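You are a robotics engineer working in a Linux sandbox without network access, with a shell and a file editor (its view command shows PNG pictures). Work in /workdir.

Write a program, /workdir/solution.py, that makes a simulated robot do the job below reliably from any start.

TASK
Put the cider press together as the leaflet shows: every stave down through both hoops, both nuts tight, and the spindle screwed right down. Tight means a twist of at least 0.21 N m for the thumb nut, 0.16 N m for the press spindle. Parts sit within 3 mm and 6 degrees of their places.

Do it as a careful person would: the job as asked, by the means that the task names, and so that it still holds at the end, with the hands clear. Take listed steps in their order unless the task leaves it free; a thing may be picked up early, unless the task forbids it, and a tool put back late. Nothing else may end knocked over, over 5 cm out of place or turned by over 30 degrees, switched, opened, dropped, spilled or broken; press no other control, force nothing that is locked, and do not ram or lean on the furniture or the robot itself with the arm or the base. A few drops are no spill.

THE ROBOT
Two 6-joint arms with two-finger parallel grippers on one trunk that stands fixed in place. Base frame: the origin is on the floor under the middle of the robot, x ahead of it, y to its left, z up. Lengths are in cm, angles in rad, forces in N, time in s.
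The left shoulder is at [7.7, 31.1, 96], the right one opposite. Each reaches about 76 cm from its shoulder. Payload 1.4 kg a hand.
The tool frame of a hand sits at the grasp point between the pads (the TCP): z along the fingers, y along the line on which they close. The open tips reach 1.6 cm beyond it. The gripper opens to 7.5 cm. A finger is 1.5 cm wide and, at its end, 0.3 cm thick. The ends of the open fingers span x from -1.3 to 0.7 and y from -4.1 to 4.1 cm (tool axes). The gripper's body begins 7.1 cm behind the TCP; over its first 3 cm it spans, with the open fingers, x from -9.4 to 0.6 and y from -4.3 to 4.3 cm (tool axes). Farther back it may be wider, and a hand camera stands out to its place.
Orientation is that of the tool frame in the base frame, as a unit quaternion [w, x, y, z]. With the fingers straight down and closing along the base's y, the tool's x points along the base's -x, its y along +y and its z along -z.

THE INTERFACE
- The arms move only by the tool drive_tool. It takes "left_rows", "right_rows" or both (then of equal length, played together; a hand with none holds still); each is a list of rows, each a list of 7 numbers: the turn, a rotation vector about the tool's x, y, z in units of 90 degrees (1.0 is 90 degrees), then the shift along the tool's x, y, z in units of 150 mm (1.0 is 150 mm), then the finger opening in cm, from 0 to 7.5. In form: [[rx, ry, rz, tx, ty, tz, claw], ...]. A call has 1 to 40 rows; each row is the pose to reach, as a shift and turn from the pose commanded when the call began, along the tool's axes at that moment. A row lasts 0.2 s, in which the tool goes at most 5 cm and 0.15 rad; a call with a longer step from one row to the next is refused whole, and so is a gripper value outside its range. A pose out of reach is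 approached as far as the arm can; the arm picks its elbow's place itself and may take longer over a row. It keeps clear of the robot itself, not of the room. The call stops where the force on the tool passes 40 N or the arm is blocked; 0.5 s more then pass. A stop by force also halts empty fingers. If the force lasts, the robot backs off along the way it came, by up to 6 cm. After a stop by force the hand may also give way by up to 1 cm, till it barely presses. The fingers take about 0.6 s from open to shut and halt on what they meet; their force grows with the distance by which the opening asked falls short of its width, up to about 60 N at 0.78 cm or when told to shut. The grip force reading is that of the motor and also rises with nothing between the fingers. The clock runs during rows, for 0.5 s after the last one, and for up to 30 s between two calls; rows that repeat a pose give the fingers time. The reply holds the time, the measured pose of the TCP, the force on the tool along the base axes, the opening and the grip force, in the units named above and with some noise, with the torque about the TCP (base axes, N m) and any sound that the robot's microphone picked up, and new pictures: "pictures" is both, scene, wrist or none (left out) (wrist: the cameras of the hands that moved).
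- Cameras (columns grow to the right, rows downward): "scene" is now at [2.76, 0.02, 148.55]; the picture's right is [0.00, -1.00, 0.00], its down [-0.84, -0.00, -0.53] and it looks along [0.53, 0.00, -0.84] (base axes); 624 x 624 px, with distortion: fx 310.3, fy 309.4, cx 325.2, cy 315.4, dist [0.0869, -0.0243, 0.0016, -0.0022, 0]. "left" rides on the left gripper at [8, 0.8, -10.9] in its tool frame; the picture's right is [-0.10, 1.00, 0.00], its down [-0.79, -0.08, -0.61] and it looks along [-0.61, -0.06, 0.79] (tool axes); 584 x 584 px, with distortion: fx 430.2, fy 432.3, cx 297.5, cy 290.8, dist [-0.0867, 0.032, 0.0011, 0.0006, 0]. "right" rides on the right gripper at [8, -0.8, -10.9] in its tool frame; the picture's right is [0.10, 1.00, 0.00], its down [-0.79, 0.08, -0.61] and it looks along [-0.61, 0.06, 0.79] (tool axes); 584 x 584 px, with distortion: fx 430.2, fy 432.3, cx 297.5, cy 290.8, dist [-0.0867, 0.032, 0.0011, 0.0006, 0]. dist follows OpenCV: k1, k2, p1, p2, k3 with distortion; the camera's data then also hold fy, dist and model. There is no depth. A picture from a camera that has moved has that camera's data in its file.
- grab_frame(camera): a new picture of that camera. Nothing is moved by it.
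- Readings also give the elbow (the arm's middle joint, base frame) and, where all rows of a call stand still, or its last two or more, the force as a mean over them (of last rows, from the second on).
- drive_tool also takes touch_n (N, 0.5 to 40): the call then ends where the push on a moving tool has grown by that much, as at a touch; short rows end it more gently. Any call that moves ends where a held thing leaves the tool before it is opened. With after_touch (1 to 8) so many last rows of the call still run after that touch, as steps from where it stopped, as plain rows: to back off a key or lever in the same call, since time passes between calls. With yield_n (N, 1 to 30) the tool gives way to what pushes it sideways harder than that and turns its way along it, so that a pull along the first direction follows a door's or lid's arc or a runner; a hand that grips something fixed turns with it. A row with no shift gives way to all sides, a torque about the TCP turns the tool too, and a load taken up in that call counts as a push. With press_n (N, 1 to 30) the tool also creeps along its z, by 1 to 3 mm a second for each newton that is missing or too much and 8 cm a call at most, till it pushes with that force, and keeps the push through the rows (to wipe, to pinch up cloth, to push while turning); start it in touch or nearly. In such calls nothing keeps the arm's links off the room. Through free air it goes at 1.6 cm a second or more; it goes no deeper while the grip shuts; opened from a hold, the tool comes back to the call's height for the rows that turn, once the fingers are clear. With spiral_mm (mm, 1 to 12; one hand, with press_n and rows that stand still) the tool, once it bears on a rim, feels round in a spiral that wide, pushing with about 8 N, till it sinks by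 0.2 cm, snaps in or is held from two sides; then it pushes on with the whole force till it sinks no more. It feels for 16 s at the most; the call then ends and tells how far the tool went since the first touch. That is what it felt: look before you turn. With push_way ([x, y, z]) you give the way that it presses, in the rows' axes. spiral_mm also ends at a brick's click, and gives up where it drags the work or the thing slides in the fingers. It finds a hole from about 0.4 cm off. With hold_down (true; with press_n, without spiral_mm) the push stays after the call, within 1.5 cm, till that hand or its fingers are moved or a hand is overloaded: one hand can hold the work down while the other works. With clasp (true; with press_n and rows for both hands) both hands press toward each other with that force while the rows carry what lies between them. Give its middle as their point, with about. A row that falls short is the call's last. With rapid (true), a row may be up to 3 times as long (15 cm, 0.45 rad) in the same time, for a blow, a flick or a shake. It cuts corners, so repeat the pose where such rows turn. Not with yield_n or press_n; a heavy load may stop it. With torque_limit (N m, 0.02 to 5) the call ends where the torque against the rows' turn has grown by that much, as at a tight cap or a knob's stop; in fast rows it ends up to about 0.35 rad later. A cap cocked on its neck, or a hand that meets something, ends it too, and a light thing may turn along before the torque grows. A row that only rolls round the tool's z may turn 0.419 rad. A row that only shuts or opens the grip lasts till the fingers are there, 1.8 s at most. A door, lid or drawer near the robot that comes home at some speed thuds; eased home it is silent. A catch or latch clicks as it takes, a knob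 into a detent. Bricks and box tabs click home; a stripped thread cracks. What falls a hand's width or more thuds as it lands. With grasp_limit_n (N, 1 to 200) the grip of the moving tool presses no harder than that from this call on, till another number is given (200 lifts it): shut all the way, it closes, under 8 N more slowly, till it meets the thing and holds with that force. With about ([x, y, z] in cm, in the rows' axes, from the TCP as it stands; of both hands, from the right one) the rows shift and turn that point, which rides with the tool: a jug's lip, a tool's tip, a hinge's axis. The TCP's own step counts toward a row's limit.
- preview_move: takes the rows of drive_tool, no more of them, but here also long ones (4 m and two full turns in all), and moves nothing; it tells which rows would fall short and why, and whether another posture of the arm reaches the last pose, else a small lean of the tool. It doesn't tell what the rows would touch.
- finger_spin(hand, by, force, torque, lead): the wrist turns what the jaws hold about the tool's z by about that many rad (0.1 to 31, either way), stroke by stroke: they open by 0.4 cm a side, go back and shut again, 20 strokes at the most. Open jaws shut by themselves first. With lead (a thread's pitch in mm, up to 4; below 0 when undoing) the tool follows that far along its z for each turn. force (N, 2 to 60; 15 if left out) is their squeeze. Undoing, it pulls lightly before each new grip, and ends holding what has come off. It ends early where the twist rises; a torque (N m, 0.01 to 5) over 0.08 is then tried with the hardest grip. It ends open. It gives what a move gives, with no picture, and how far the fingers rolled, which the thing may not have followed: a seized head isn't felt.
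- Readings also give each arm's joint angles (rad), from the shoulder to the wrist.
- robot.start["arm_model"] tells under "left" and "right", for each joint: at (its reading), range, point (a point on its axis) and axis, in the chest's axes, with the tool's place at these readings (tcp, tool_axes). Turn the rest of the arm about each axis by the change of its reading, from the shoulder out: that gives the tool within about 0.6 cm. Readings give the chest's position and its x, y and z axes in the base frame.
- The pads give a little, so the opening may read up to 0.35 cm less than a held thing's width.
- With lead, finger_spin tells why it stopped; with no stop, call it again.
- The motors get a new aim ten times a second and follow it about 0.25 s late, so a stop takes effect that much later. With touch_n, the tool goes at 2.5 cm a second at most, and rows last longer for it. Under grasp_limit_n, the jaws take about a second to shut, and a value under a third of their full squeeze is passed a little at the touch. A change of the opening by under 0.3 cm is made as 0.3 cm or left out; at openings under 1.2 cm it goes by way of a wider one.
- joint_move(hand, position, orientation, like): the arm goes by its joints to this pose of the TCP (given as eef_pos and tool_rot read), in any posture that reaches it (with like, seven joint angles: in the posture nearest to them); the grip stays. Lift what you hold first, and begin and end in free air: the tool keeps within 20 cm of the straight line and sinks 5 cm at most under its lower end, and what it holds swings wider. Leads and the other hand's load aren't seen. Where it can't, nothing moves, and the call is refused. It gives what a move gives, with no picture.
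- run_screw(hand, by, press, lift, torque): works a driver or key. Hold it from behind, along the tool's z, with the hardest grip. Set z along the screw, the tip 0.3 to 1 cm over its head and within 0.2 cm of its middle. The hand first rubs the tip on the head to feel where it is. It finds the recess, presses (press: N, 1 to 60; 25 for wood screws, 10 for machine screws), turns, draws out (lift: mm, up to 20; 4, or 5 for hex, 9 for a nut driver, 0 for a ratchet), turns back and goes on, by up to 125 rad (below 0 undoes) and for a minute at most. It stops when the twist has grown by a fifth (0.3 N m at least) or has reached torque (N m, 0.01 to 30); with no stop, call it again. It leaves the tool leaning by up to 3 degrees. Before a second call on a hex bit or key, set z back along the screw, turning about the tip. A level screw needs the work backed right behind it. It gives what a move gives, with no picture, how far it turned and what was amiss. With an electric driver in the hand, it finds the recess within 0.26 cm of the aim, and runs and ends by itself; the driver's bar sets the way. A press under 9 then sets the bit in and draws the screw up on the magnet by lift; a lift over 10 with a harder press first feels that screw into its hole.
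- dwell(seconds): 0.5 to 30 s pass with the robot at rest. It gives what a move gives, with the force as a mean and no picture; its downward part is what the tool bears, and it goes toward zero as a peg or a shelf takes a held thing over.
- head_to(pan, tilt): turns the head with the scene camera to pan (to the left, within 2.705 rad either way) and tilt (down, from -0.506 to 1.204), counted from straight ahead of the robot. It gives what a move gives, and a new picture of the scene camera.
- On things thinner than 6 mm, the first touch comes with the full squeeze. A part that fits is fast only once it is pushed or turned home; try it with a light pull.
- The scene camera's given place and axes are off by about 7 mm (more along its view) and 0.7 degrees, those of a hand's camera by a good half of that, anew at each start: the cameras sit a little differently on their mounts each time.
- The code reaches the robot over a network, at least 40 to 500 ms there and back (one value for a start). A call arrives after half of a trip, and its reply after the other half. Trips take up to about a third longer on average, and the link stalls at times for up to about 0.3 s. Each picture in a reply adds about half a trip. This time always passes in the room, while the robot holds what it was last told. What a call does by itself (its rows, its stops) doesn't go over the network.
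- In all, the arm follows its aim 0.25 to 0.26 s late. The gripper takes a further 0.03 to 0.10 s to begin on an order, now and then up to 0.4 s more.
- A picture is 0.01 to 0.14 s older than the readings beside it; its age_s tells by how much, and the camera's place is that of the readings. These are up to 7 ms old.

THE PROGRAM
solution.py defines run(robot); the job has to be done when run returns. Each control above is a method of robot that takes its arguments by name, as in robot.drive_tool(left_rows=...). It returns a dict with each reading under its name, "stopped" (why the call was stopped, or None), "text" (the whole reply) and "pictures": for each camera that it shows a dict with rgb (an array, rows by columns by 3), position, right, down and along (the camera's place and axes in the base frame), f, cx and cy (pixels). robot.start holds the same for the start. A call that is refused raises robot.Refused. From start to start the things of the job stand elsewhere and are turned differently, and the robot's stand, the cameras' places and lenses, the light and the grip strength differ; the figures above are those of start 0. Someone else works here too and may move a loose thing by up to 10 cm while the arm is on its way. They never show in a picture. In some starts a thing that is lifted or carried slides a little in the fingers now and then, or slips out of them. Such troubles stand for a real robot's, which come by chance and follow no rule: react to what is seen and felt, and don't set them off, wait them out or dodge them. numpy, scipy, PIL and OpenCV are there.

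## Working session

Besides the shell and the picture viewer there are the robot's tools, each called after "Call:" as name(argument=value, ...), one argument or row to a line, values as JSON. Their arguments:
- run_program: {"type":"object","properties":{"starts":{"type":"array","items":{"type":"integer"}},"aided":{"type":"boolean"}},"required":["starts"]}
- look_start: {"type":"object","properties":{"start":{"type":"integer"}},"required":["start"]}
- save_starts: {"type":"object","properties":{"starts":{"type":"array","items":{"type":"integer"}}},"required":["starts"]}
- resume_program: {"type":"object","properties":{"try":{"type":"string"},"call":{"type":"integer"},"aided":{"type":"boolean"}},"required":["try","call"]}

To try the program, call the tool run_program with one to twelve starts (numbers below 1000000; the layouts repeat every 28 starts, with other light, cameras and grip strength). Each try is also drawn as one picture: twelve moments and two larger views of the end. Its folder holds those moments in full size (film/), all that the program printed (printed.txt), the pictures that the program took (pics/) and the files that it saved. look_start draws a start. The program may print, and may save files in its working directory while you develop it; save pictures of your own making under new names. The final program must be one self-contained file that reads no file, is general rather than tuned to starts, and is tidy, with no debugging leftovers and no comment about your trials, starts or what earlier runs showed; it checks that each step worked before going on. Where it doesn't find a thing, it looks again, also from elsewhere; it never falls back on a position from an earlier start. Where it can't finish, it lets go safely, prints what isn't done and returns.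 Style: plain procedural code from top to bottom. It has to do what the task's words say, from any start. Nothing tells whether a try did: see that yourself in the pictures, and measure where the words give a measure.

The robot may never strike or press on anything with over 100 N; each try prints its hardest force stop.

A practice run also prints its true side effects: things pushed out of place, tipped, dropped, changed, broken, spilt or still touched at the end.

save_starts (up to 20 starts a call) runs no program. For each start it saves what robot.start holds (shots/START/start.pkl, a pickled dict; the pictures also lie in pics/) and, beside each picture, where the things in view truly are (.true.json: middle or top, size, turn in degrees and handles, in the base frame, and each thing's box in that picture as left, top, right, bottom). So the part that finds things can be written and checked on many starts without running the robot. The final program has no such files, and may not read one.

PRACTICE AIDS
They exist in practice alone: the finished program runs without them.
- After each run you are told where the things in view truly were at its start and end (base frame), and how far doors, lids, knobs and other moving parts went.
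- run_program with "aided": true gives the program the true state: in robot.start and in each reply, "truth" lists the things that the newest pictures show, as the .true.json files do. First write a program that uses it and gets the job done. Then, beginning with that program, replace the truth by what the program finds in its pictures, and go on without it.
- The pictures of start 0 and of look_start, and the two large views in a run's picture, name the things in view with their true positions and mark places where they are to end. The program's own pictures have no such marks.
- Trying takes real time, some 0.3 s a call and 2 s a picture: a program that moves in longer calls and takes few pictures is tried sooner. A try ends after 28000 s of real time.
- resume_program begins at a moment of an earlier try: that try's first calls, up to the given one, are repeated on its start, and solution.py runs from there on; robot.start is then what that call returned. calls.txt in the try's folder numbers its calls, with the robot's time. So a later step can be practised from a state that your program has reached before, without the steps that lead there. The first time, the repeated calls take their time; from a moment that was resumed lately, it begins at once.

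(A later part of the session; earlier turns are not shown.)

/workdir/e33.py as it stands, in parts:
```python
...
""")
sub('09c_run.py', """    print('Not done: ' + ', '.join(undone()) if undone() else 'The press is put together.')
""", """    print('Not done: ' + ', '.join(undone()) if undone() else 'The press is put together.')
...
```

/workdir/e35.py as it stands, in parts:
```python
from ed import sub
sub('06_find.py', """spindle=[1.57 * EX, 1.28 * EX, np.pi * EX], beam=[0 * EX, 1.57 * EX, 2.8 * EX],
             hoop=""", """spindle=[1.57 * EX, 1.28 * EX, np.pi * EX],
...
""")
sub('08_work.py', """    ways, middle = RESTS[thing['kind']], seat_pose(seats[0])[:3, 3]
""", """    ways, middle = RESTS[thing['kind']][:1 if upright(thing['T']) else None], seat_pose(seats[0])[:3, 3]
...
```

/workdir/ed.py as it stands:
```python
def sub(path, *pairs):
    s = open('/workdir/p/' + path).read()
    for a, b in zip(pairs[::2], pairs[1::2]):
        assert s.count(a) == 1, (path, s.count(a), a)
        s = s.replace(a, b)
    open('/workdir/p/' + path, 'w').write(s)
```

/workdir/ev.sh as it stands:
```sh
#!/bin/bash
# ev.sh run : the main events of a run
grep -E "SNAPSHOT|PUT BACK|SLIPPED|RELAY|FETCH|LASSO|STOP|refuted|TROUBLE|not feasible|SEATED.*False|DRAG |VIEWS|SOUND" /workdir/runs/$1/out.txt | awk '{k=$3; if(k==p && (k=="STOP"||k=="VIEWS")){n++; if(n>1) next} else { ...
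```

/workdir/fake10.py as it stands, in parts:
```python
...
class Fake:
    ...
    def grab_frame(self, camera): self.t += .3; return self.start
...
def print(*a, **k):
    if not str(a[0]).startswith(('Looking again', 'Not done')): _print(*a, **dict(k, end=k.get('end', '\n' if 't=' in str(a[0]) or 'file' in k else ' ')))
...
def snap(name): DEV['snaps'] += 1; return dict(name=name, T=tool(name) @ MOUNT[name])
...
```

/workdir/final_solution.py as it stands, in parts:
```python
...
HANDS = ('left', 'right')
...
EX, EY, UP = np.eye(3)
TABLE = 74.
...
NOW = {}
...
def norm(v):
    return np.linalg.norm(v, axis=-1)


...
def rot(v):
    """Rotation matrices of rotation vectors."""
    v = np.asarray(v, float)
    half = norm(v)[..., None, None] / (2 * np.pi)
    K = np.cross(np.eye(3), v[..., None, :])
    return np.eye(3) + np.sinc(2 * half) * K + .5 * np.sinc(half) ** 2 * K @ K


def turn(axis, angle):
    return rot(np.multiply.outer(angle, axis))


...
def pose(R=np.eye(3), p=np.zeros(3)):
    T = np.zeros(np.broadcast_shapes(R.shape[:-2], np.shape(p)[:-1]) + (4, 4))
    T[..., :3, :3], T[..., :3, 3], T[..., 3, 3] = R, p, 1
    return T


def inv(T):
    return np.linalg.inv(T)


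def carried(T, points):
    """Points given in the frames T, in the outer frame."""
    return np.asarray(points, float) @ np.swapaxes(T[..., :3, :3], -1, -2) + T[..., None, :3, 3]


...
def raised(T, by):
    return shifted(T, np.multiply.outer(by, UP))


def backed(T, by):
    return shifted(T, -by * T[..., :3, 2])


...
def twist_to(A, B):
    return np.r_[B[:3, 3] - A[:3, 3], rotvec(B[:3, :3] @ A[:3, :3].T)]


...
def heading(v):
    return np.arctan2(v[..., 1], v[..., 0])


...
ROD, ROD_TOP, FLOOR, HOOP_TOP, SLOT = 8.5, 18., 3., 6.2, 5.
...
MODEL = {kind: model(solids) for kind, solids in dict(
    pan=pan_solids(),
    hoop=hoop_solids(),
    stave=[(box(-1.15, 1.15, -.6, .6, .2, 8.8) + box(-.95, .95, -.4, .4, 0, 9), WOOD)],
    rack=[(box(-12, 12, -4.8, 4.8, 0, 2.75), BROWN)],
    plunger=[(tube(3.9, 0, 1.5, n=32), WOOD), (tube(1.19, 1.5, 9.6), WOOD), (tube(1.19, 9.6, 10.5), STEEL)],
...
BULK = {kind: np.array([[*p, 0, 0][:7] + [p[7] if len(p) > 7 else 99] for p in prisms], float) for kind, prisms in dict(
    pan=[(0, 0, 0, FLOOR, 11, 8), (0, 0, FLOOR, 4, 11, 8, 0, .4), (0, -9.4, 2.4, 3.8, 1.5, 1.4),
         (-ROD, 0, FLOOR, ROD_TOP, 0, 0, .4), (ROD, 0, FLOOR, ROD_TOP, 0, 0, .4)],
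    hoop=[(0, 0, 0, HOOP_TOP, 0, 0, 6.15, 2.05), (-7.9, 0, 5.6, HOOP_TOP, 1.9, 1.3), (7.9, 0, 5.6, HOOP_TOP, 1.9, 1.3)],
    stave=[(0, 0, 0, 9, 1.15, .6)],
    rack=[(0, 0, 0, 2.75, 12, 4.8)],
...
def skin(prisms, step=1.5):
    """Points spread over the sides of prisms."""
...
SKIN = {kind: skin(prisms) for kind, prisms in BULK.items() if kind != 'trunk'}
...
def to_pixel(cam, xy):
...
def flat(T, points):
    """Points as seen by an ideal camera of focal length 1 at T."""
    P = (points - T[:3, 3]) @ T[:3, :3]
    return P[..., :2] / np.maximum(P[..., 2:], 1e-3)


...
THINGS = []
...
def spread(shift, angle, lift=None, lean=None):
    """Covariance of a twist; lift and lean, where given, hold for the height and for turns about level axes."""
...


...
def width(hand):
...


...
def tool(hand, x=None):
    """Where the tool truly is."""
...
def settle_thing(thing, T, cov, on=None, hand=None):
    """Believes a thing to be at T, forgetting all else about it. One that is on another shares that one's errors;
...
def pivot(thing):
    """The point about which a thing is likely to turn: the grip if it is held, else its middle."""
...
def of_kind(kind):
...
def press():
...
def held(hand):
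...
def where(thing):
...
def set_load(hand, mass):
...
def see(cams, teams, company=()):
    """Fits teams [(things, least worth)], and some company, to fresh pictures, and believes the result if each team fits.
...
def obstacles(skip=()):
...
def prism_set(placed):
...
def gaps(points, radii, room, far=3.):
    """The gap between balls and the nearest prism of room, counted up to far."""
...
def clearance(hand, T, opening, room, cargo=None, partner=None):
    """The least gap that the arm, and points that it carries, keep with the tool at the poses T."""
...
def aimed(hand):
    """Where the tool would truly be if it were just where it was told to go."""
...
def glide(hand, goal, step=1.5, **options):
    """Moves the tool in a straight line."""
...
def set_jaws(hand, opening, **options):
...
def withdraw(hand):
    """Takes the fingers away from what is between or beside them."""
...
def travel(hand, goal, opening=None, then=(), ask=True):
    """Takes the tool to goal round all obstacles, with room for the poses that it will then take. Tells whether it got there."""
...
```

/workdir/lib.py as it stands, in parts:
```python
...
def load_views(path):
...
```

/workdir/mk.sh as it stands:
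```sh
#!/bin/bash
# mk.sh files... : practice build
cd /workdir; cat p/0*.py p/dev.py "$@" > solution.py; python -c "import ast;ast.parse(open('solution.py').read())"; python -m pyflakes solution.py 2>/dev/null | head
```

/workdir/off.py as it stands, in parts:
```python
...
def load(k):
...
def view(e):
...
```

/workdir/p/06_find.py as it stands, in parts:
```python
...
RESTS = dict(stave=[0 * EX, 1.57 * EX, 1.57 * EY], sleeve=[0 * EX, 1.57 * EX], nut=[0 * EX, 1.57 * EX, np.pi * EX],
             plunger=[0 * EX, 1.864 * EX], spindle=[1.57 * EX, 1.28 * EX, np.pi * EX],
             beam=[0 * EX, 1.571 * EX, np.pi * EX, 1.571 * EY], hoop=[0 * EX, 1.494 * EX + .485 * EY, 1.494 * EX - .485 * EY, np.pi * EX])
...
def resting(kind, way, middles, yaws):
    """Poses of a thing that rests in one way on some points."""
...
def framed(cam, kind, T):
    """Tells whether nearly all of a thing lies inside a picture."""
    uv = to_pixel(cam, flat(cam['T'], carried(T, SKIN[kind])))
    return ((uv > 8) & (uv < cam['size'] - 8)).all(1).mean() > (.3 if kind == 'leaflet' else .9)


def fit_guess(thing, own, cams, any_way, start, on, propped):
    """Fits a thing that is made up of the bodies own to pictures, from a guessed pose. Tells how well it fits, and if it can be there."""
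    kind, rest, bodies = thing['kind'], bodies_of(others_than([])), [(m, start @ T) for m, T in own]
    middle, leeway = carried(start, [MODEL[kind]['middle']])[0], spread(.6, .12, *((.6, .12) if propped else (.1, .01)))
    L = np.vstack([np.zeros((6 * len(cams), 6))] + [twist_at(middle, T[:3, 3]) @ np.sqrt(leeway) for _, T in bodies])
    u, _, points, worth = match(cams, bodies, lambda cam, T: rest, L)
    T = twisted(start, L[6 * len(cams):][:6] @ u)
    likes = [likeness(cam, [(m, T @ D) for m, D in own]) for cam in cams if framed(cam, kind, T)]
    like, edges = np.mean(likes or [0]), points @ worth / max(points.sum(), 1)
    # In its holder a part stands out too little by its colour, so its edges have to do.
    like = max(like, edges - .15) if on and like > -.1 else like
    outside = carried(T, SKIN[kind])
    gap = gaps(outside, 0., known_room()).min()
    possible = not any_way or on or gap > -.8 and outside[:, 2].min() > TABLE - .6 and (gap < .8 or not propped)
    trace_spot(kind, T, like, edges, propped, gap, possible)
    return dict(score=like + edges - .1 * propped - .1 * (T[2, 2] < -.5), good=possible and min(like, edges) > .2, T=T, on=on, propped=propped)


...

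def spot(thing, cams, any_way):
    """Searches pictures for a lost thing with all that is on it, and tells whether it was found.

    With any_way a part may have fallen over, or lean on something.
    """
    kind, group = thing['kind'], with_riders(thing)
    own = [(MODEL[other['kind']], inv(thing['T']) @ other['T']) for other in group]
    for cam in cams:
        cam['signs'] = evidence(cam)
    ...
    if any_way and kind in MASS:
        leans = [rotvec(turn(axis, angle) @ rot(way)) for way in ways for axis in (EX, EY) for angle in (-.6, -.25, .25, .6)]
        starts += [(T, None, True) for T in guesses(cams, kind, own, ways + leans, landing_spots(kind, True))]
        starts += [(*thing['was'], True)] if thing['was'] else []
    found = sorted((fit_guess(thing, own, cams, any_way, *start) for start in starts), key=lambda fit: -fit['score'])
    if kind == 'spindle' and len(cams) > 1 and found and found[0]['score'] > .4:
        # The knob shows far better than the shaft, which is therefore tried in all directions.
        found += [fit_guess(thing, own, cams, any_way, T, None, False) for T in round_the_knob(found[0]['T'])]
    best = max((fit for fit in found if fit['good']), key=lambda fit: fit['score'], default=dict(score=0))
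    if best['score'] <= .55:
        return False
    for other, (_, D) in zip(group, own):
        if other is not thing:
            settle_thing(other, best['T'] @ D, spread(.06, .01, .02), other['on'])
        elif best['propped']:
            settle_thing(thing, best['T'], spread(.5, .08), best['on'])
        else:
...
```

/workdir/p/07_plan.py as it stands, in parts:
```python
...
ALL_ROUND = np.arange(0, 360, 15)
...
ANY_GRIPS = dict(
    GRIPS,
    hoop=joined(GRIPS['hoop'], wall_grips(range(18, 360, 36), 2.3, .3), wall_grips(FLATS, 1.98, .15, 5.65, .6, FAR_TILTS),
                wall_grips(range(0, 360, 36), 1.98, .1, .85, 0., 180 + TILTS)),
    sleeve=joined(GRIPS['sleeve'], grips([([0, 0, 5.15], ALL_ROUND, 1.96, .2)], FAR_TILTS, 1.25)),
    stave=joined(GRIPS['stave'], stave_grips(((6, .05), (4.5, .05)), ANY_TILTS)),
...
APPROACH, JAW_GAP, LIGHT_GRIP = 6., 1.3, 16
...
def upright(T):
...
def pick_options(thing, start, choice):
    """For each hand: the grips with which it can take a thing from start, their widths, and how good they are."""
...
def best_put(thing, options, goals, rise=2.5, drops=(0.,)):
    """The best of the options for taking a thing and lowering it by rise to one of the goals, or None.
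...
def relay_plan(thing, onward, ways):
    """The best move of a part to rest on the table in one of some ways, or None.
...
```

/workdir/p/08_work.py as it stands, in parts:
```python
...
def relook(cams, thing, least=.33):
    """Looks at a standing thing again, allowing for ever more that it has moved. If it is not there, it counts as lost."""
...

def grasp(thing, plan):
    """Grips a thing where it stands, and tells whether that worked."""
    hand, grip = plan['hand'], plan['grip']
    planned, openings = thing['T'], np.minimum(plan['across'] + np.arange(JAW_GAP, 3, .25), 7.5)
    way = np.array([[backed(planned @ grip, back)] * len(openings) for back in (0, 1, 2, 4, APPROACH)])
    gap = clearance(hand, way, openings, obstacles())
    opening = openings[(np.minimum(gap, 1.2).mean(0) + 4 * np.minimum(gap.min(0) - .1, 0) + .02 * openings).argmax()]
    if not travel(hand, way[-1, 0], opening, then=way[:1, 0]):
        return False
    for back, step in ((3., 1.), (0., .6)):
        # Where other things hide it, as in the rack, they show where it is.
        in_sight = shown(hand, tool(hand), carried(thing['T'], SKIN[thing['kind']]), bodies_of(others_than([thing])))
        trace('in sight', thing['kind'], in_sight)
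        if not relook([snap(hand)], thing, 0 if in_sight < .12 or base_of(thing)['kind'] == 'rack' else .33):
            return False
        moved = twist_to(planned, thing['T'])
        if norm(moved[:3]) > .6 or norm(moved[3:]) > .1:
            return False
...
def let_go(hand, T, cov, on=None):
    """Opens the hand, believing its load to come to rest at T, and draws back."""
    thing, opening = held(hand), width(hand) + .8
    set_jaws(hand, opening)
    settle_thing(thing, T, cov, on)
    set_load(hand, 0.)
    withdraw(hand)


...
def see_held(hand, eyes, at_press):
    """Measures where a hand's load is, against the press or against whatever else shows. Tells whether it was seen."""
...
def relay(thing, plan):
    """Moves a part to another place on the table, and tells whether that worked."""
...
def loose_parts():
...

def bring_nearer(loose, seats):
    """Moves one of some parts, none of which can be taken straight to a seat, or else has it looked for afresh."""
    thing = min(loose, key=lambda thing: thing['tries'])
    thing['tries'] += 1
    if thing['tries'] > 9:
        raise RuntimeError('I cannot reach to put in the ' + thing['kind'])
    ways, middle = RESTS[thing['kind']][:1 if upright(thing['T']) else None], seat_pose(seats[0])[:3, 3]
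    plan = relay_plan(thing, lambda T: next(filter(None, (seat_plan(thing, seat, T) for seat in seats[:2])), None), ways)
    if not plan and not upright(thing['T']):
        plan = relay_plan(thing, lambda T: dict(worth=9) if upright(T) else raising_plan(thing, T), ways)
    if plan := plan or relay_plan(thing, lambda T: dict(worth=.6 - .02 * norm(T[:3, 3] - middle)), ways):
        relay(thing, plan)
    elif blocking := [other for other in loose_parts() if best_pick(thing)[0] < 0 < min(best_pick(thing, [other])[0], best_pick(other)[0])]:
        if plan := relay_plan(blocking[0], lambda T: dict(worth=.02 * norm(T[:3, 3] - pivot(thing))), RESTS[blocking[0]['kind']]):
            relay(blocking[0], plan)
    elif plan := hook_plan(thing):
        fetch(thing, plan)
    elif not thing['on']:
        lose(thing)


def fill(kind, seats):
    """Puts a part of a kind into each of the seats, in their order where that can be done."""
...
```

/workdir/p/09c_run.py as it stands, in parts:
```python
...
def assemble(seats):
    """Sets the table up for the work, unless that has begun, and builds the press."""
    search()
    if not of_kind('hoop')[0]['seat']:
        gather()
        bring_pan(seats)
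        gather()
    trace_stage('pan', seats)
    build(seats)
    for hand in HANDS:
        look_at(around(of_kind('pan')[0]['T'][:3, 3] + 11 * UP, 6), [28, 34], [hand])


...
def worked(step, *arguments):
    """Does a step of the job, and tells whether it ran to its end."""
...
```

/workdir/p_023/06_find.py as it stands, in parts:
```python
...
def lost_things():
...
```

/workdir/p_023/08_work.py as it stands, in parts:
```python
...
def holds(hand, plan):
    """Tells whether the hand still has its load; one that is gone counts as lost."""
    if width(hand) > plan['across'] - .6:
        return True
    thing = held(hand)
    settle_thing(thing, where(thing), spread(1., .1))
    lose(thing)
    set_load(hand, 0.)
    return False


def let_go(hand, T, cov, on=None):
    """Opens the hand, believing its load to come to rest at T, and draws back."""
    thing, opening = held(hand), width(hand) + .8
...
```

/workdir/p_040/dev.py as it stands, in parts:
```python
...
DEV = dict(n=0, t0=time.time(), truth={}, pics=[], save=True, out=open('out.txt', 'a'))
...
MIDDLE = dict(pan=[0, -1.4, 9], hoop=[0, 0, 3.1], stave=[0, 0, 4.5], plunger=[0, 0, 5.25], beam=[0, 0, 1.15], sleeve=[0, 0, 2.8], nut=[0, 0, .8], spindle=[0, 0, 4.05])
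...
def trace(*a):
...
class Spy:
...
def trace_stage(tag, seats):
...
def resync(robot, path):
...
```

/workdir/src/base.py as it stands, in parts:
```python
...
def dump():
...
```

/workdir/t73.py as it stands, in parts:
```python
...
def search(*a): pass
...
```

```bash
cd /workdir && cat > p/x11.py <<'E'


def told(tag):
    NOW['robot'].grab_frame(camera=held_by[0]); t = [t for t in DEV['last_truth'] if t['name'] == 'hoop frame']
    h = of_kind('hoop')[0]; T = where(h)
    trace('TOLD', tag, t and (t[0]['centre'], t[0]['yaw'], t[0]['tilt'], t[0]['foot_top_z']), 'belief', carried(T, [MIDDLE['hoop']])[0], T[2, :3], NOW['reply'][held_by[0] + '_wrist_force'], width(held_by[0]), tool(held_by[0])[:3, 3])

held_by = [None]

def set_down(thing, goal):
    hand = held_by[0] = thing['hand']
    if travel(hand, raised(goal, 2.5) @ inv(thing['T']), then=[goal @ inv(thing['T'])]):
        see_held(hand, [hand], False); told('over')
        trace('tool in hoop', inv(thing['T']).round(2).tolist(), 'goal', goal.round(2).tolist())
        glide(hand, goal @ inv(thing['T']), .5); told('down')
        set_jaws(hand, width(hand) + .8); told('open')
        settle_thing(thing, goal, spread(.25, .04, 0, 0)); set_load(hand, 0.)
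        a = aimed(hand); withdraw(hand); trace('withdrew', twist_to(a, aimed(hand)), a[:3, 2]); told('away')
        relook([snap(hand)], thing)
    return True


def run(robot):
    robot = Spy(robot); seats = resync(robot, '/workdir/runs/042_start425/snap_pan.pkl')
    thing = of_kind('hoop')[0]
    def onward(T):
        spot = carried(T, [MODEL['hoop']['middle']])[0] * [1, 1, 0] + TABLE * UP
        return best_put(thing, pick_options(thing, T, ANY_GRIPS), resting('hoop', np.pi * EX, spot[None], np.radians(ALL_ROUND)))
    plan = relay_plan(thing, onward, RESTS['hoop'][1:3])
    relay(thing, plan)
E
./mk.sh p/x11.py; grep -n "resync" p/x[1-8].py | head -3
```

```text
p/x7.py:2:    robot = Spy(robot); seats = resync(robot, '/workdir/runs/023_start1/snap_sleeve.pkl')
p/x8.py:2:    robot = Spy(robot); seats = resync(robot, '/workdir/runs/026_start114/snap_hoop.pkl')
```

Call:
resume_program(
  try="042_start425",
  call=101,
  aided=true,
)

```text
start 425: the program ran to its end; ended at 293 s after 17 calls; force stops 0; side effects: none; picture: runs/043_start425/film.png
truly, at the start (base frame, cm): press pan middle [56.4, -4.0, 83.0], turned -94.0 degrees; hoop frame middle [58.0, -34.1, 77.1], turned -82.0 degrees; stave middle [46.5, 38.1, 79.1], turned -101.0 degrees; stave middle [45.7, 33.6, 79.1], turned -101.0 degrees; stave middle [44.8, 29.1, 79.1], turned -101.0 degrees; stave middle [44.0, 24.5, 79.1], turned -101.0 degrees; stave middle [43.1, 20.0, 79.1], turned -101.0 degrees; stave middle [51.6, 37.2, 79.1], turned -101.0 degrees; stave middle [50.8, 32.6, 79.1], turned -101.0 degrees; stave middle [49.9, 28.1, 79.1], turned -101.0 degrees; stave middle [49.1, 23.6, 79.1], turned -101.0 degrees; stave middle [48.2, 19.1, 79.1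], turned -101.0 degrees; wooden plunger middle [37.8, -10.8, 79.2], turned -138.0 degrees; crossbeam middle [68.3, 30.0, 75.1], turned -44.0 degrees; spacer sleeve middle [40.3, -21.6, 76.8], turned 114.0 degrees; spacer sleeve middle [46.7, -26.3, 76.8], turned 145.0 degrees
truly, at the end (base frame, cm): press pan middle [39.9, 1.3, 83.0], turned -83.0 degrees; hoop frame middle [42.7, -41.5, 80.0], turned -30.0 degrees; stave middle [46.5, 38.1, 79.1], turned -101.0 degrees; stave middle [45.7, 33.6, 79.1], turned -101.0 degrees; stave middle [44.8, 29.1, 79.1], turned -101.0 degrees; stave middle [44.0, 24.5, 79.1], turned -101.0 degrees; stave middle [43.1, 20.0, 79.1], turned -101.0 degrees; stave middle [51.6, 37.2, 79.1], turned -101.0 degrees; stave middle [50.8, 32.6, 79.1], turned -101.0 degrees; stave middle [49.9, 28.1, 79.1], turned -101.0 degrees; stave middle [49.1, 23.6, 79.1], turned -101.0 degrees; stave middle [48.2, 19.1, 79.1], turned -101.0 degrees; wooden plunger middle [43.7, -54.9, 79.2], turned 139.0 degrees; crossbeam middle [68.3, 30.0, 75.1], turned -44.0 degrees; spacer sleeve middle [40.3, -21.6, 76.8], turned 114.0 degrees; spacer sleeve middle [46.7, -26.3, 76.8], turned 145.0 degrees
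```

```bash
cd /workdir; grep -v truth-b runs/043_start425/out.txt | cut -c1-330; grep -E "^\[11[0-4] " runs/042_start425/out.txt | head -3 | cut -c1-100
```

```text
[101 250] RELAY hoop right 0.20 [58.17 -34.88 74.00] [40.06 -45.82 80.02]
[102 250] newkey right joints allow a turn about the tool's z of [1.745, -2.443]
[102 272] in sight hoop 0.65
[103 272]   see1 r hoo:1799/0.66 |u|=1.6
[104 274] in sight hoop 0.59
[105 274]   see2 r hoo:1770/0.65 |u|=2.0
[106 277] at grip hoop [-0.10 -0.26 0.05 -0.00 -0.00 -0.00] (-2.10 1.40 1.30)
[107 277] newkey left_mean force [0.04, -0.09, 0.09]
[107 277] newkey right_mean force [-2.01, 0.2, 0.29]
[107 279] width 1.92 1.98 4.78 58.10
[110 285]   see3 r hoo:1716/0.68 plu:109/0.58 |u|=1.7
[111 285] TOLD over ((42.60 -42.40 82.20) -43.00 88 (73.00 91.40)) belief [42.67 -43.16 82.22] [0.32 -0.95 0.03] (0.70 -0.80 -1.50) 1.92 [46.49 -42.72 86.71]
[111 285] tool in hoop ((-0.42 -0.80 0.42 3.78) (-0.56 0.60 0.57 -3.36) (-0.71 0.00 -0.70 6.14) (0.00 0.00 0.00 1.00)) goal ((0.71 0.23 0.67 40.06) (-0.64 -0.21 0.74 -45.82) (0.31 -0.95 0.00 80.02) (0.00 0.00 0.00 1.00))
[113 289] TOLD down ((42.20 -42.70 80.00) -42.00 90 (71.00 89.00)) belief [42.21 -43.63 79.99] [0.31 -0.95 0.00] (-0.70 0.40 2.40) 1.92 [46.14 -43.09 84.35]
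[115 290] TOLD open ((42.20 -42.70 80.00) -42.00 90 (71.00 89.00)) belief [42.18 -43.65 80.02] [0.31 -0.95 0.00] (-2.10 -0.90 1.00) 2.71 [46.13 -43.12 84.38]
[116 292] withdrew [0.19 4.09 1.83 0.00 -0.00 -0.00] [-0.04 -0.91 -0.41]
[117 292] TOLD away ((42.70 -41.50 80.00) -30.00 90 (71.00 89.00)) belief [42.13 -43.52 80.02] [0.31 -0.95 0.00] (-2.00 -0.80 0.20) 2.71 [46.38 -38.98 86.29]
[118 292]   see4 r hoo:1830/0.11 plu:98/0.50 nut:45/0.67 |u|=1.1
[118 292]   see5 r hoo:1691/0.65 plu:102/0.55 nut:45/0.66 |u|=2.9
[110 299]   see33 r hoo:1844/0.67 lea:143/0.62 |u|=2.2
[110 299]     truth-belief hoop [0.05 0.90 0.04] tilt 88 pan [-0.07 0.85 0.12]
[114 306]   see34 r hoo:1176/0.05 nut:35/0.66 |u|=1.4
```

```bash
cd /workdir && cat > e36.py <<'E'
from ed import sub
sub('08_work.py', '''def grasp(thing, plan):
    """Grips a thing where it stands, and tells whether that worked."""
    hand, grip = plan['hand'], plan['grip']
    planned, openings = thing['T'], np.minimum(plan['across'] + np.arange(JAW_GAP, 3, .25), 7.5)
    way = np.array([[backed(planned @ grip, back)] * len(openings) for back in (0, 1, 2, 4, APPROACH)])
    gap = clearance(hand, way, openings, obstacles())
    opening = openings[(np.minimum(gap, 1.2).mean(0) + 4 * np.minimum(gap.min(0) - .1, 0) + .02 * openings).argmax()]
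    if not travel(hand, way[-1, 0], opening, then=way[:1, 0]):
        return False
''', '''def best_opening(hand, T, openings):
    """The one of some openings that leaves the fingers most room on their way to or from a grip at T."""
    way = np.array([[backed(T, back)] * len(openings) for back in (0, 1, 2, 4, APPROACH)])
    gap = clearance(hand, way, openings, obstacles())
    return openings[(np.minimum(gap, 1.2).mean(0) + 4 * np.minimum(gap.min(0) - .1, 0) + .02 * openings).argmax()]


def grasp(thing, plan):
    """Grips a thing where it stands, and tells whether that worked."""
    hand, grip, planned = plan['hand'], plan['grip'], thing['T']
    opening = best_opening(hand, planned @ grip, np.minimum(plan['across'] + np.arange(JAW_GAP, 3, .25), 7.5))
    if not travel(hand, backed(planned @ grip, APPROACH), opening, then=[planned @ grip]):
        return False
''', '''    thing, opening = held(hand), width(hand) + .8
    set_jaws(hand, opening)
    settle_thing(thing, T, cov, on)
    set_load(hand, 0.)
    withdraw(hand)
''', '''    thing = held(hand)
    set_jaws(hand, width(hand) + .8)
    settle_thing(thing, T, cov, on)
    set_load(hand, 0.)
    # A finger that rubs over or under a lying part would drag it along.
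    if not on and not upright(T):
        set_jaws(hand, best_opening(hand, aimed(hand), np.minimum(width(hand) + np.arange(0, 2.2, .35), 7.5)))
    withdraw(hand)
''')
E
python e36.py && OMP_NUM_THREADS=1 python t74.py /workdir/runs/042_start425/views4.pkl | cut -c1-150 | sort -k12 | head -40
```

```text
[0 315]     spot hoop [46.13 -36.79 77.34] yaw 23 tilt 1 -0.00 0.20  2.59 
[0 315]     spot hoop [46.05 -36.46 77.34] yaw 128 tilt 1 -0.01 0.18  2.35 
[0 315]     spot hoop [46.12 -36.42 77.22] yaw -124 tilt 179 -0.04 0.17  2.21 
[0 315]     spot hoop [46.16 -36.77 77.34] yaw 94 tilt 1 -0.04 0.19  0.21 
[0 315]     spot hoop [46.15 -36.75 77.33] yaw -86 tilt 1 -0.04 0.19  0.22 
[0 315]     spot hoop [46.11 -36.44 77.24] yaw 127 tilt 179 -0.06 0.17  -0.34 
[0 315]     spot hoop [46.05 -36.44 77.26] yaw 92 tilt 180 -0.07 0.17  -0.50 
[0 315]     spot hoop [46.06 -36.44 77.25] yaw -160 tilt 180 -0.07 0.17  2.27 
[0 315]     spot hoop [46.12 -36.43 77.21] yaw 19 tilt 179 -0.07 0.17  2.28 
[0 315]     spot hoop [46.16 -36.79 77.33] yaw -50 tilt 1 -0.09 0.20  2.59 
[0 315]     spot hoop [46.18 -36.86 77.34] yaw 168 tilt 1 -0.11 0.20  2.72 
[0 315]     spot hoop [44.81 -36.37 79.44] yaw 178 tilt 145 -0.15 0.10 P 1.69 no
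[0 315]     spot hoop [47.74 -42.43 80.01] yaw -166 tilt 90 -0.50 0.05  3.00 
[0 315]     spot hoop [46.41 -43.14 79.57] yaw -171 tilt 77 -0.50 0.06 P 3.00 no
[0 315]     spot hoop [46.13 -36.80 77.36] yaw -157 tilt 1 0.00 0.20  2.67 
[0 315]     spot hoop [45.72 -36.68 77.92] yaw 98 tilt 171 0.15 0.40 P 0.41 
[0 315]     spot hoop [45.72 -36.68 77.92] yaw 62 tilt 171 0.16 0.39 P 0.87 no
[0 315]     spot hoop [45.72 -36.67 77.92] yaw -118 tilt 171 0.16 0.40 P 0.87 no
[0 315]     spot hoop [45.74 -36.69 77.97] yaw -46 tilt 9 0.17 0.45 P 2.29 no
[0 315]     spot hoop [45.74 -36.69 77.97] yaw 98 tilt 9 0.19 0.43 P 1.86 no
[0 315]     spot hoop [45.75 -36.70 77.98] yaw 32 tilt 9 0.28 0.23 P 2.27 no
[0 315]     spot hoop [45.74 -36.69 77.97] yaw -154 tilt 9 0.38 0.50 P 2.26 no
[0 315]     spot hoop [45.74 -36.69 77.97] yaw -154 tilt 9 0.38 0.50 P 2.26 no
[0 315]     spot hoop [45.74 -36.69 77.97] yaw 26 tilt 9 0.38 0.50 P 2.35 no
[0 315]     spot hoop [45.74 -36.69 77.97] yaw 26 tilt 9 0.38 0.50 P 2.35 no
[0 315]     spot hoop [45.74 -36.69 77.97] yaw 26 tilt 9 0.38 0.50 P 2.35 no
```

View /workdir/v/a.png

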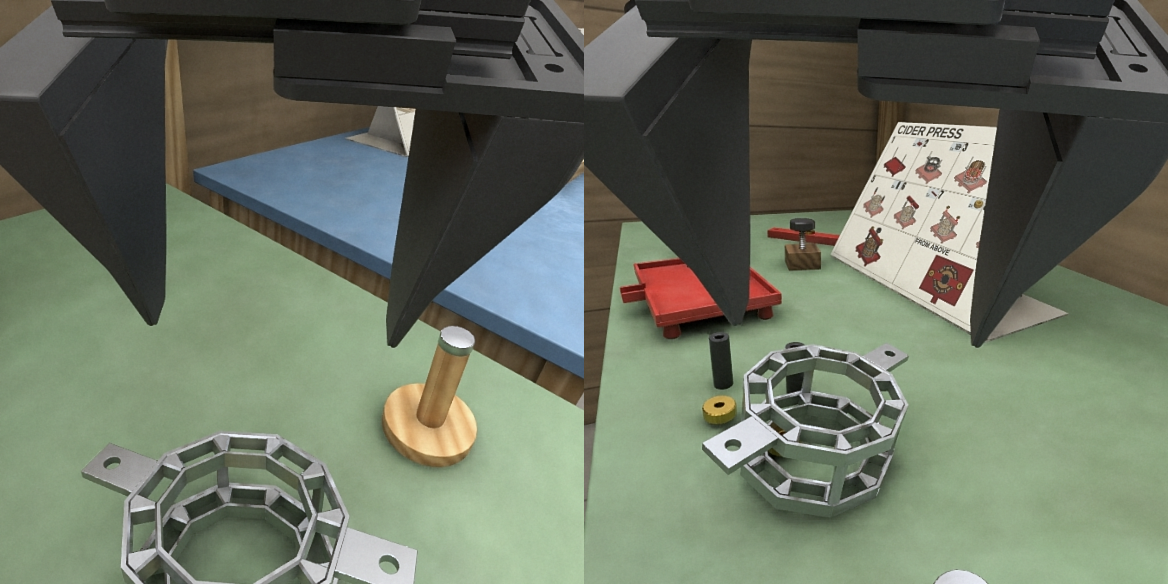

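```bash
cd /workdir && cat > e37.py <<'E'
from ed import sub
sub('06_find.py', '''    """Tells whether nearly all of a thing lies inside a picture."""
    uv = to_pixel(cam, flat(cam['T'], carried(T, SKIN[kind])))
    return ((uv > 8) & (uv < cam['size'] - 8)).all(1).mean() > (.3 if kind == 'leaflet' else .9)
''', '''    """Tells whether nearly all of a thing lies inside a picture.

    The hoop frame's lugs do not count: that would favour the guesses that turn them into view.
    """
    uv = to_pixel(cam, flat(cam['T'], carried(T, skin(BULK[kind][:1]) if kind == 'hoop' else SKIN[kind])))
    return ((uv > 8) & (uv < cam['size'] - 8)).all(1).mean() > dict(leaflet=.3, hoop=.8).get(kind, .9)
''', '''    possible = not any_way or on or gap > -.8 and outside[:, 2].min() > TABLE - .6 and (gap < .8 or not propped)
''', '''    # What it leans on may be lost as well.
    borne = not propped or gap < .8 or any(other is not thing and norm(pivot(other) - middle) < 12 for other in lost_things())
    possible = not any_way or on or borne and gap > -.8 and outside[:, 2].min() > TABLE - .6
''', '''def spot(thing, cams, any_way):''', '''def lugs_elsewhere(T):
    """The poses in which the hoops may be where they are at T, but their lugs are not."""
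    turned = T @ pose(turn(UP, np.arange(5) * np.pi / 5))
    return np.concatenate([turned[1:], turned @ pose(turn(EX, np.pi), HOOP_TOP * UP)])


def spot(thing, cams, any_way):''', '''    best = max((fit for fit in found if fit['good'])''', '''    if kind == 'hoop' and any_way and found and found[0]['score'] > .4:
        found += [fit_guess(thing, own, cams, any_way, T, None, found[0]['propped']) for T in lugs_elsewhere(found[0]['T'])]
    best = max((fit for fit in found if fit['good'])''')
E
python e37.py && cat > t75.py <<'E'
import sys, re
exec(open('/workdir/lib.py').read())
DEV['out'] = open(os.devnull, 'w')
for run in sys.argv[1:]:
    for line in open(f'/workdir/runs/{run}/out.txt'):
        m = re.search(r'VIEWS (\d+) hoop', line)
        if m and int(m[1]) < 40:
            thing, cams = load_views(f'/workdir/runs/{run}/views{m[1]}.pkl')
            t0 = time.process_time(); DEV['spots'] = []
            ok = spot(thing, cams, True); T = thing['T']
            t = [t for t in DEV['last_truth'] if t['name'] == 'hoop frame']
            print(run, m[1], [c['name'][0] for c in cams], ok, ok and (carried(T, [MIDDLE['hoop']])[0], 'yaw %.0f tilt %.0f' % (np.degrees(heading(T[:3, 0])), np.degrees(np.arccos(T[2, 2])))), t and (t[0]['centre'], t[0]['yaw'], t[0].get('tilt')), 'cpu %.1f' % (time.process_time() - t0), end=' ')
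            if ok:
                for other in lost_things():
                    print(other['kind'], spot(other, cams, True), other['T'][:3, 3], end=' ')
            print(flush=True)
E
(OMP_NUM_THREADS=1 python t75.py 037_start344 039_start396 042_start427 042_start433 042_start444 > f/t75a.txt 2>&1 &) ; OMP_NUM_THREADS=1 python t75.py 042_start425; sleep 5; cat f/t75a.txt
```

```text
042_start425 4 ['r', 'r'] True (array([45.72, -36.77, 78.05]), 'yaw 26 tilt 9') ([45.6, -35.9, 78.0], -154.0, 9) cpu 18.2 nut False [45.49 -33.61 74.00] 
042_start425 6 ['r', 'r'] True (array([45.74, -36.65, 78.01]), 'yaw -154 tilt 9') ([45.6, -35.9, 78.0], -154.0, 9) cpu 21.4 nut False [45.47 -33.62 74.00] 
042_start425 8 ['r', 'r'] True (array([45.68, -36.75, 78.06]), 'yaw 26 tilt 9') ([45.6, -35.9, 78.0], -154.0, 9) cpu 19.6 nut False [45.47 -33.61 74.00] 
042_start425 10 ['s'] True (array([45.40, -36.28, 78.18]), 'yaw 25 tilt 14') ([45.6, -35.9, 78.0], -154.0, 9) cpu 7.2 nut True [44.75 -35.42 75.49] 
042_start425 11 ['r', 'r'] True (array([45.70, -36.65, 78.01]), 'yaw -154 tilt 9') ([45.6, -35.9, 78.0], -154.0, 9) cpu 20.8 nut False [45.44 -33.56 74.00] 
042_start425 14 ['r', 'r'] True (array([45.71, -36.66, 78.01]), 'yaw -154 tilt 9') ([45.6, -35.9, 78.0], -154.0, 9) cpu 22.4 nut False [42.70 -33.13 75.49] 
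042_start425 16 ['s'] True (array([44.84, -35.80, 78.29]), 'yaw -154 tilt 13') ([45.6, -35.9, 78.0], -154.0, 9) cpu 6.8 nut True [44.76 -34.54 75.50] 
042_start425 17 ['r', 'r'] True (array([45.47, -36.33, 78.03]), 'yaw -154 tilt 9') ([45.6, -35.9, 78.0], -154.0, 9) cpu 21.3 nut False [42.53 -32.75 75.48] 
042_start425 20 ['r', 'r'] True (array([45.41, -36.32, 78.06]), 'yaw -154 tilt 9') ([45.6, -35.9, 78.0], -154.0, 9) cpu 23.2 nut False [44.68 -34.34 75.50] 
042_start425 22 ['s'] True (array([45.28, -35.96, 77.89]), 'yaw -154 tilt 11') ([45.6, -35.9, 78.0], -154.0, 9) cpu 7.6 nut True [26.57 -46.31 75.50] 
042_start425 23 ['r', 'r'] True (array([45.34, -36.19, 78.03]), 'yaw -154 tilt 9') ([45.6, -35.9, 78.0], -154.0, 9) cpu 20.6 nut False [44.55 -34.24 75.50] 
042_start425 26 ['r', 'r'] True (array([45.33, -36.18, 78.02]), 'yaw -154 tilt 9') ([45.6, -35.9, 78.0], -154.0, 9) cpu 19.6 nut False [42.04 -32.95 75.48] 
042_start425 28 ['r'] True (array([45.33, -36.18, 77.99]), 'yaw 26 tilt 9') ([45.6, -35.9, 78.0], -154.0, 9) cpu 9.0 nut False [42.04 -32.95 75.48] 
042_start425 30 ['r'] False False ([45.6, -35.9, 78.0], -154.0, 9) cpu 3.4 
042_start425 32 ['l'] False False ([45.6, -35.9, 78.0], -154.0, 9) cpu 3.3 
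042_start425 34 ['r'] False False ([45.6, -35.9, 78.0], -154.0, 9) cpu 3.4 
042_start425 36 ['r'] False False ([45.6, -35.9, 78.0], -154.0, 9) cpu 6.5 
042_start425 38 ['l'] False False ([45.6, -35.9, 78.0], -154.0, 9) cpu 5.5 
037_start344 7 ['r', 'r'] True (array([67.59, -21.09, 77.12]), 'yaw 6 tilt 0') ([65.7, -21.0, 77.1], -174.0, 0) cpu 15.9 
039_start396 7 ['r', 'r'] True (array([68.12, -17.99, 77.00]), 'yaw 81 tilt 0') ([68.6, -17.8, 77.1], -99.0, 0) cpu 19.2 
042_start427 5 ['r', 'r'] True (array([58.10, -45.28, 77.22]), 'yaw 161 tilt 0') ([56.9, -45.6, 77.1], 161.0, 0) cpu 17.8 
042_start427 6 ['r', 'r'] True (array([59.09, -28.71, 80.14]), 'yaw -172 tilt 90') ([57.7, -29.1, 80.0], -172.0, 90) cpu 16.4 
042_start427 7 ['r', 'r'] True (array([57.05, -51.15, 77.20]), 'yaw -12 tilt 180') ([55.7, -51.5, 77.1], 168.0, 180) cpu 20.2 
042_start427 8 ['r', 'r'] True (array([62.27, -27.39, 80.13]), 'yaw -6 tilt 90') ([60.8, -28.0, 80.0], 175.0, 90) cpu 16.8 sleeve True [65.58 -35.44 74.01] 
042_start433 4 ['r', 'r'] True (array([53.02, -47.93, 77.16]), 'yaw -173 tilt 0') ([52.0, -47.9, 77.1], 7.0, 0) cpu 19.1 
042_start433 5 ['r', 'r'] True (array([64.43, -41.98, 80.07]), 'yaw -176 tilt 90') ([63.3, -42.0, 80.0], 4.0, 90) cpu 17.4 
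042_start433 6 ['r', 'r'] True (array([59.27, -28.75, 77.14]), 'yaw 99 tilt 180') ([58.1, -28.6, 77.1], -81.0, 180) cpu 20.5 
042_start433 7 ['r', 'r'] True (array([55.80, -30.78, 77.09]), 'yaw 100 tilt 180') ([54.7, -30.6, 77.1], -79.0, 180) cpu 20.7 
042_start444 4 ['r', 'r'] True (array([58.24, -40.05, 79.94]), 'yaw -169 tilt 90') ([58.4, -39.8, 80.0], -169.0, 90) cpu 17.3 
042_start444 5 ['r', 'r'] True (array([66.14, -41.07, 77.22]), 'yaw 112 tilt 180') ([66.9, -40.7, 77.1], 112.0, 180) cpu 20.9 
042_start444 6 ['r', 'r'] True (array([51.46, -33.71, 79.93]), 'yaw 24 tilt 90') ([51.7, -33.5, 80.0], -155.0, 90) cpu 18.3 nut False [48.54 -26.10 74.01] 
```

```bash
cd /workdir && cat > t76.py <<'E'
import sys, re
exec(open('/workdir/lib.py').read())
for n in (4, 6, 8):
    DEV['out'] = open(os.devnull, 'w')
    thing, cams = load_views(f'/workdir/runs/042_start425/views{n}.pkl')
    spot(thing, cams, True)
    DEV['out'] = sys.stdout
    other = lost_things()[0]
    print(gaps(carried(other['T'], SKIN[other['kind']]), 0., prism_set([(BULK['hoop'], thing['T'])])).min(), [t['centre'] for t in DEV['last_truth'] if t['name'] == 'thumb nut'])
    settle_thing(other, other['T'], spread(.8, .1, 0, 0))
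    print(see(cams[-1:], [([other], .25)], [thing]), other['T'][:3, 3])
    print(see(cams[:1], [([other], .25)], [thing]), other['T'][:3, 3])
E
OMP_NUM_THREADS=1 python t76.py; grep -h "thumb nut" runs/042_start425/printed.txt | head -2 | cut -c1-300
```

```text
-0.18924287861200906 []
[0 315]   see2 r nut:13/0.01 hoo:1305/0.64 |u|=0.0
False [45.49 -33.61 74.00]
[0 315]   see3 r nut:15/0.00 hoo:1305/0.03 |u|=0.0
False [45.49 -33.61 74.00]
-0.09280801959111873 []
[0 345]   see5 r nut:0/0.00 hoo:1316/0.68 |u|=0.1
False [45.47 -33.62 74.00]
[0 345]   see6 r nut:0/0.00 hoo:1317/0.04 |u|=0.0
False [45.47 -33.62 74.00]
-0.18093878680729691 []
[0 375]   see8 r nut:44/0.04 hoo:1669/0.65 |u|=0.2
False [45.47 -33.61 74.00]
[0 375]   see9 r nut:62/0.16 hoo:1669/0.07 |u|=0.0
False [45.47 -33.61 74.00]
```

```bash
cd /workdir && cat > e38.py <<'E'
from ed import sub
sub('08_work.py', '''def bring_nearer(loose, seats):''', '''def uncover():
    """Moves the parts that lean on something, since what could not be found may lie under them."""
    for thing in loose_parts() if lost_things() else []:
        ways = RESTS[thing['kind']]
        tilts = np.arccos(np.clip([thing['T'][2, 2], *(rot(way)[2, 2] for way in ways)], -1, 1))
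        if not thing['lost'] and not thing['on'] and np.abs(tilts[1:] - tilts[0]).min() > .07:
            if plan := relay_plan(thing, lambda T: dict(worth=9), ways):
                relay(thing, plan)


def bring_nearer(loose, seats):''')
sub('09c_run.py', '''builds the press."""
    search()
''', '''builds the press."""
    uncover()
    search()
''')
E
python e38.py && python - <<'E'
import pickle
d=pickle.load(open('/workdir/runs/042_start425/views4.pkl','rb')); d['n']=118; d.pop('cams'); d['NOW']['reply']=d['reply']
pickle.dump(d,open('/workdir/f/snap425.pkl','wb'))
E
cat > p/x12.py <<'E'


def build(seats):
    fill('hoop', seats['hoop']); print('hoop seated')


def undone():
    return [kind for kind in ('hoop',) if not of_kind(kind)[0]['seat']]


def run(robot):
    robot = Spy(robot); seats = resync(robot, '/workdir/f/snap425.pkl')
    for _ in range(3):
        for thing in THINGS:
            thing['tries'] = 0
        done = not any(held(hand) for hand in HANDS) and worked(assemble, seats) and not undone()
        if worked(free_hands) and done:
            break
    trace_stage('end', None)
    print(undone(), [t['kind'] for t in lost_things()])
E
./mk.sh p/x12.py; sed -n 1,173p p/09b_pan.py | grep -n "def gather" -A32
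```

```text
140:def gather():
141-    """Pulls in the small parts that are out of reach, while the hoop frame is still free for that."""
142-    for thing in of_kind('nut') + of_kind('sleeve'):
143-        for _ in range(4):
144-            if from_arms(pivot(thing)) > 66 and best_pick(thing, [other for other in THINGS if other is not thing])[0] < .12:
145-                try:
146-                    lasso(thing)
147-                except InterruptedError as mishap:
148-                    print('Looking again:', mishap)
149-                search()
150-
151-
152-def bring_pan(seats):
153-    """Clears the way and pulls the pan off any part that it hides, and then to where both arms can work on it."""
154-    pan = of_kind('pan')[0]
155-    for _ in range(3):
156-        picks = [best_pick(thing, [pan]) for thing in loose_parts() if best_pick(thing)[0] < 0]
157-        reaches = [balls for worth, balls in picks if worth > 0]
158-        drags, in_the_way = plan_drags(1.5, reaches)
159-        trace('DRAGS', len(reaches), awkwardness(of_kind('pan')[0]['T']), [(rod, way[:2]) for rod, way, _ in drags], drags and awkwardness(drags[-1][2][-1]), [t['kind'] for t in in_the_way])
160-        for thing in loose_parts():
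161-            for _ in range(3):
162-                plan = clearing_plan(thing, drags, in_the_way, seats)
163-                settled = not plan or relay(thing, plan)
164-                search()
165-                if settled:
166-                    break
167-        for _ in range(5):
168-            drags = plan_drags(99., reaches)[0]
169-            if not drags:
170-                break
171-            drag(*drags[0][:2])
172-        if not reaches and (awkwardness(pan['T']) < 9 or not in_the_way):
```

Call:
resume_program(
  try="042_start425",
  call=118,
  aided=true,
)

```text
start 425: the program ran to its end; ended at 673 s after 134 calls; force stops 0; side effects: none; picture: runs/044_start425/film.png
truly, at the start (base frame, cm): press pan middle [56.4, -4.0, 83.0], turned -94.0 degrees; hoop frame middle [58.0, -34.1, 77.1], turned -82.0 degrees; stave middle [46.5, 38.1, 79.1], turned -101.0 degrees; stave middle [45.7, 33.6, 79.1], turned -101.0 degrees; stave middle [44.8, 29.1, 79.1], turned -101.0 degrees; stave middle [44.0, 24.5, 79.1], turned -101.0 degrees; stave middle [43.1, 20.0, 79.1], turned -101.0 degrees; stave middle [51.6, 37.2, 79.1], turned -101.0 degrees; stave middle [50.8, 32.6, 79.1], turned -101.0 degrees; stave middle [49.9, 28.1, 79.1], turned -101.0 degrees; stave middle [49.1, 23.6, 79.1], turned -101.0 degrees; stave middle [48.2, 19.1, 79.1], turned -101.0 degrees; wooden plunger middle [37.8, -10.8, 79.2], turned -138.0 degrees; crossbeam middle [68.3, 30.0, 75.1], turned -44.0 degrees; spacer sleeve middle [40.3, -21.6, 76.8], turned 114.0 degrees; spacer sleeve middle [46.7, -26.3, 76.8], turned 145.0 degrees
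truly, at the end (base frame, cm): press pan middle [39.9, 1.3, 83.0], turned -83.0 degrees; hoop frame middle [41.4, 1.4, 80.1], turned -83.0 degrees; stave middle [46.5, 38.1, 79.1], turned -101.0 degrees; stave middle [45.7, 33.6, 79.1], turned -101.0 degrees; stave middle [44.8, 29.1, 79.1], turned -101.0 degrees; stave middle [44.0, 24.5, 79.1], turned -101.0 degrees; stave middle [43.1, 20.0, 79.1], turned -101.0 degrees; stave middle [51.6, 37.2, 79.1], turned -101.0 degrees; stave middle [50.8, 32.6, 79.1], turned -101.0 degrees; stave middle [49.9, 28.1, 79.1], turned -101.0 degrees; stave middle [49.1, 23.6, 79.1], turned -101.0 degrees; stave middle [48.2, 19.1, 79.1], turned -101.0 degrees; wooden plunger middle [43.7, -54.9, 79.2], turned 139.0 degrees; crossbeam middle [68.3, 30.0, 75.1], turned -44.0 degrees; spacer sleeve middle [40.3, -21.6, 76.8], turned 114.0 degrees; spacer sleeve middle [46.7, -26.3, 76.8], turned 145.0 degrees
Trouble: I cannot find the nut
hoop seated
[] []
```

```bash
cd /workdir && ./ev.sh 044_start425 | head -30; ./mk.sh p/x10.py
```

```text
[122 322]   VIEWS 1 hoop (right right) (((45.60 -35.90 78.00) 9))
[122 322]   VIEWS 2 nut (right right) ()
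   ... 32 more
[198 538] TROUBLE Traceback (most recent call last):
[200 545] RELAY hoop right 0.92 [45.06 -35.83 74.92] [56.86 -52.38 74.00]
[217 581]   VIEWS 35 nut (right right) ()
[217 581] SNAPSHOT pan call 217 real 320 cpu 98
[252 673] SNAPSHOT end call 252 real 396 cpu 102
```

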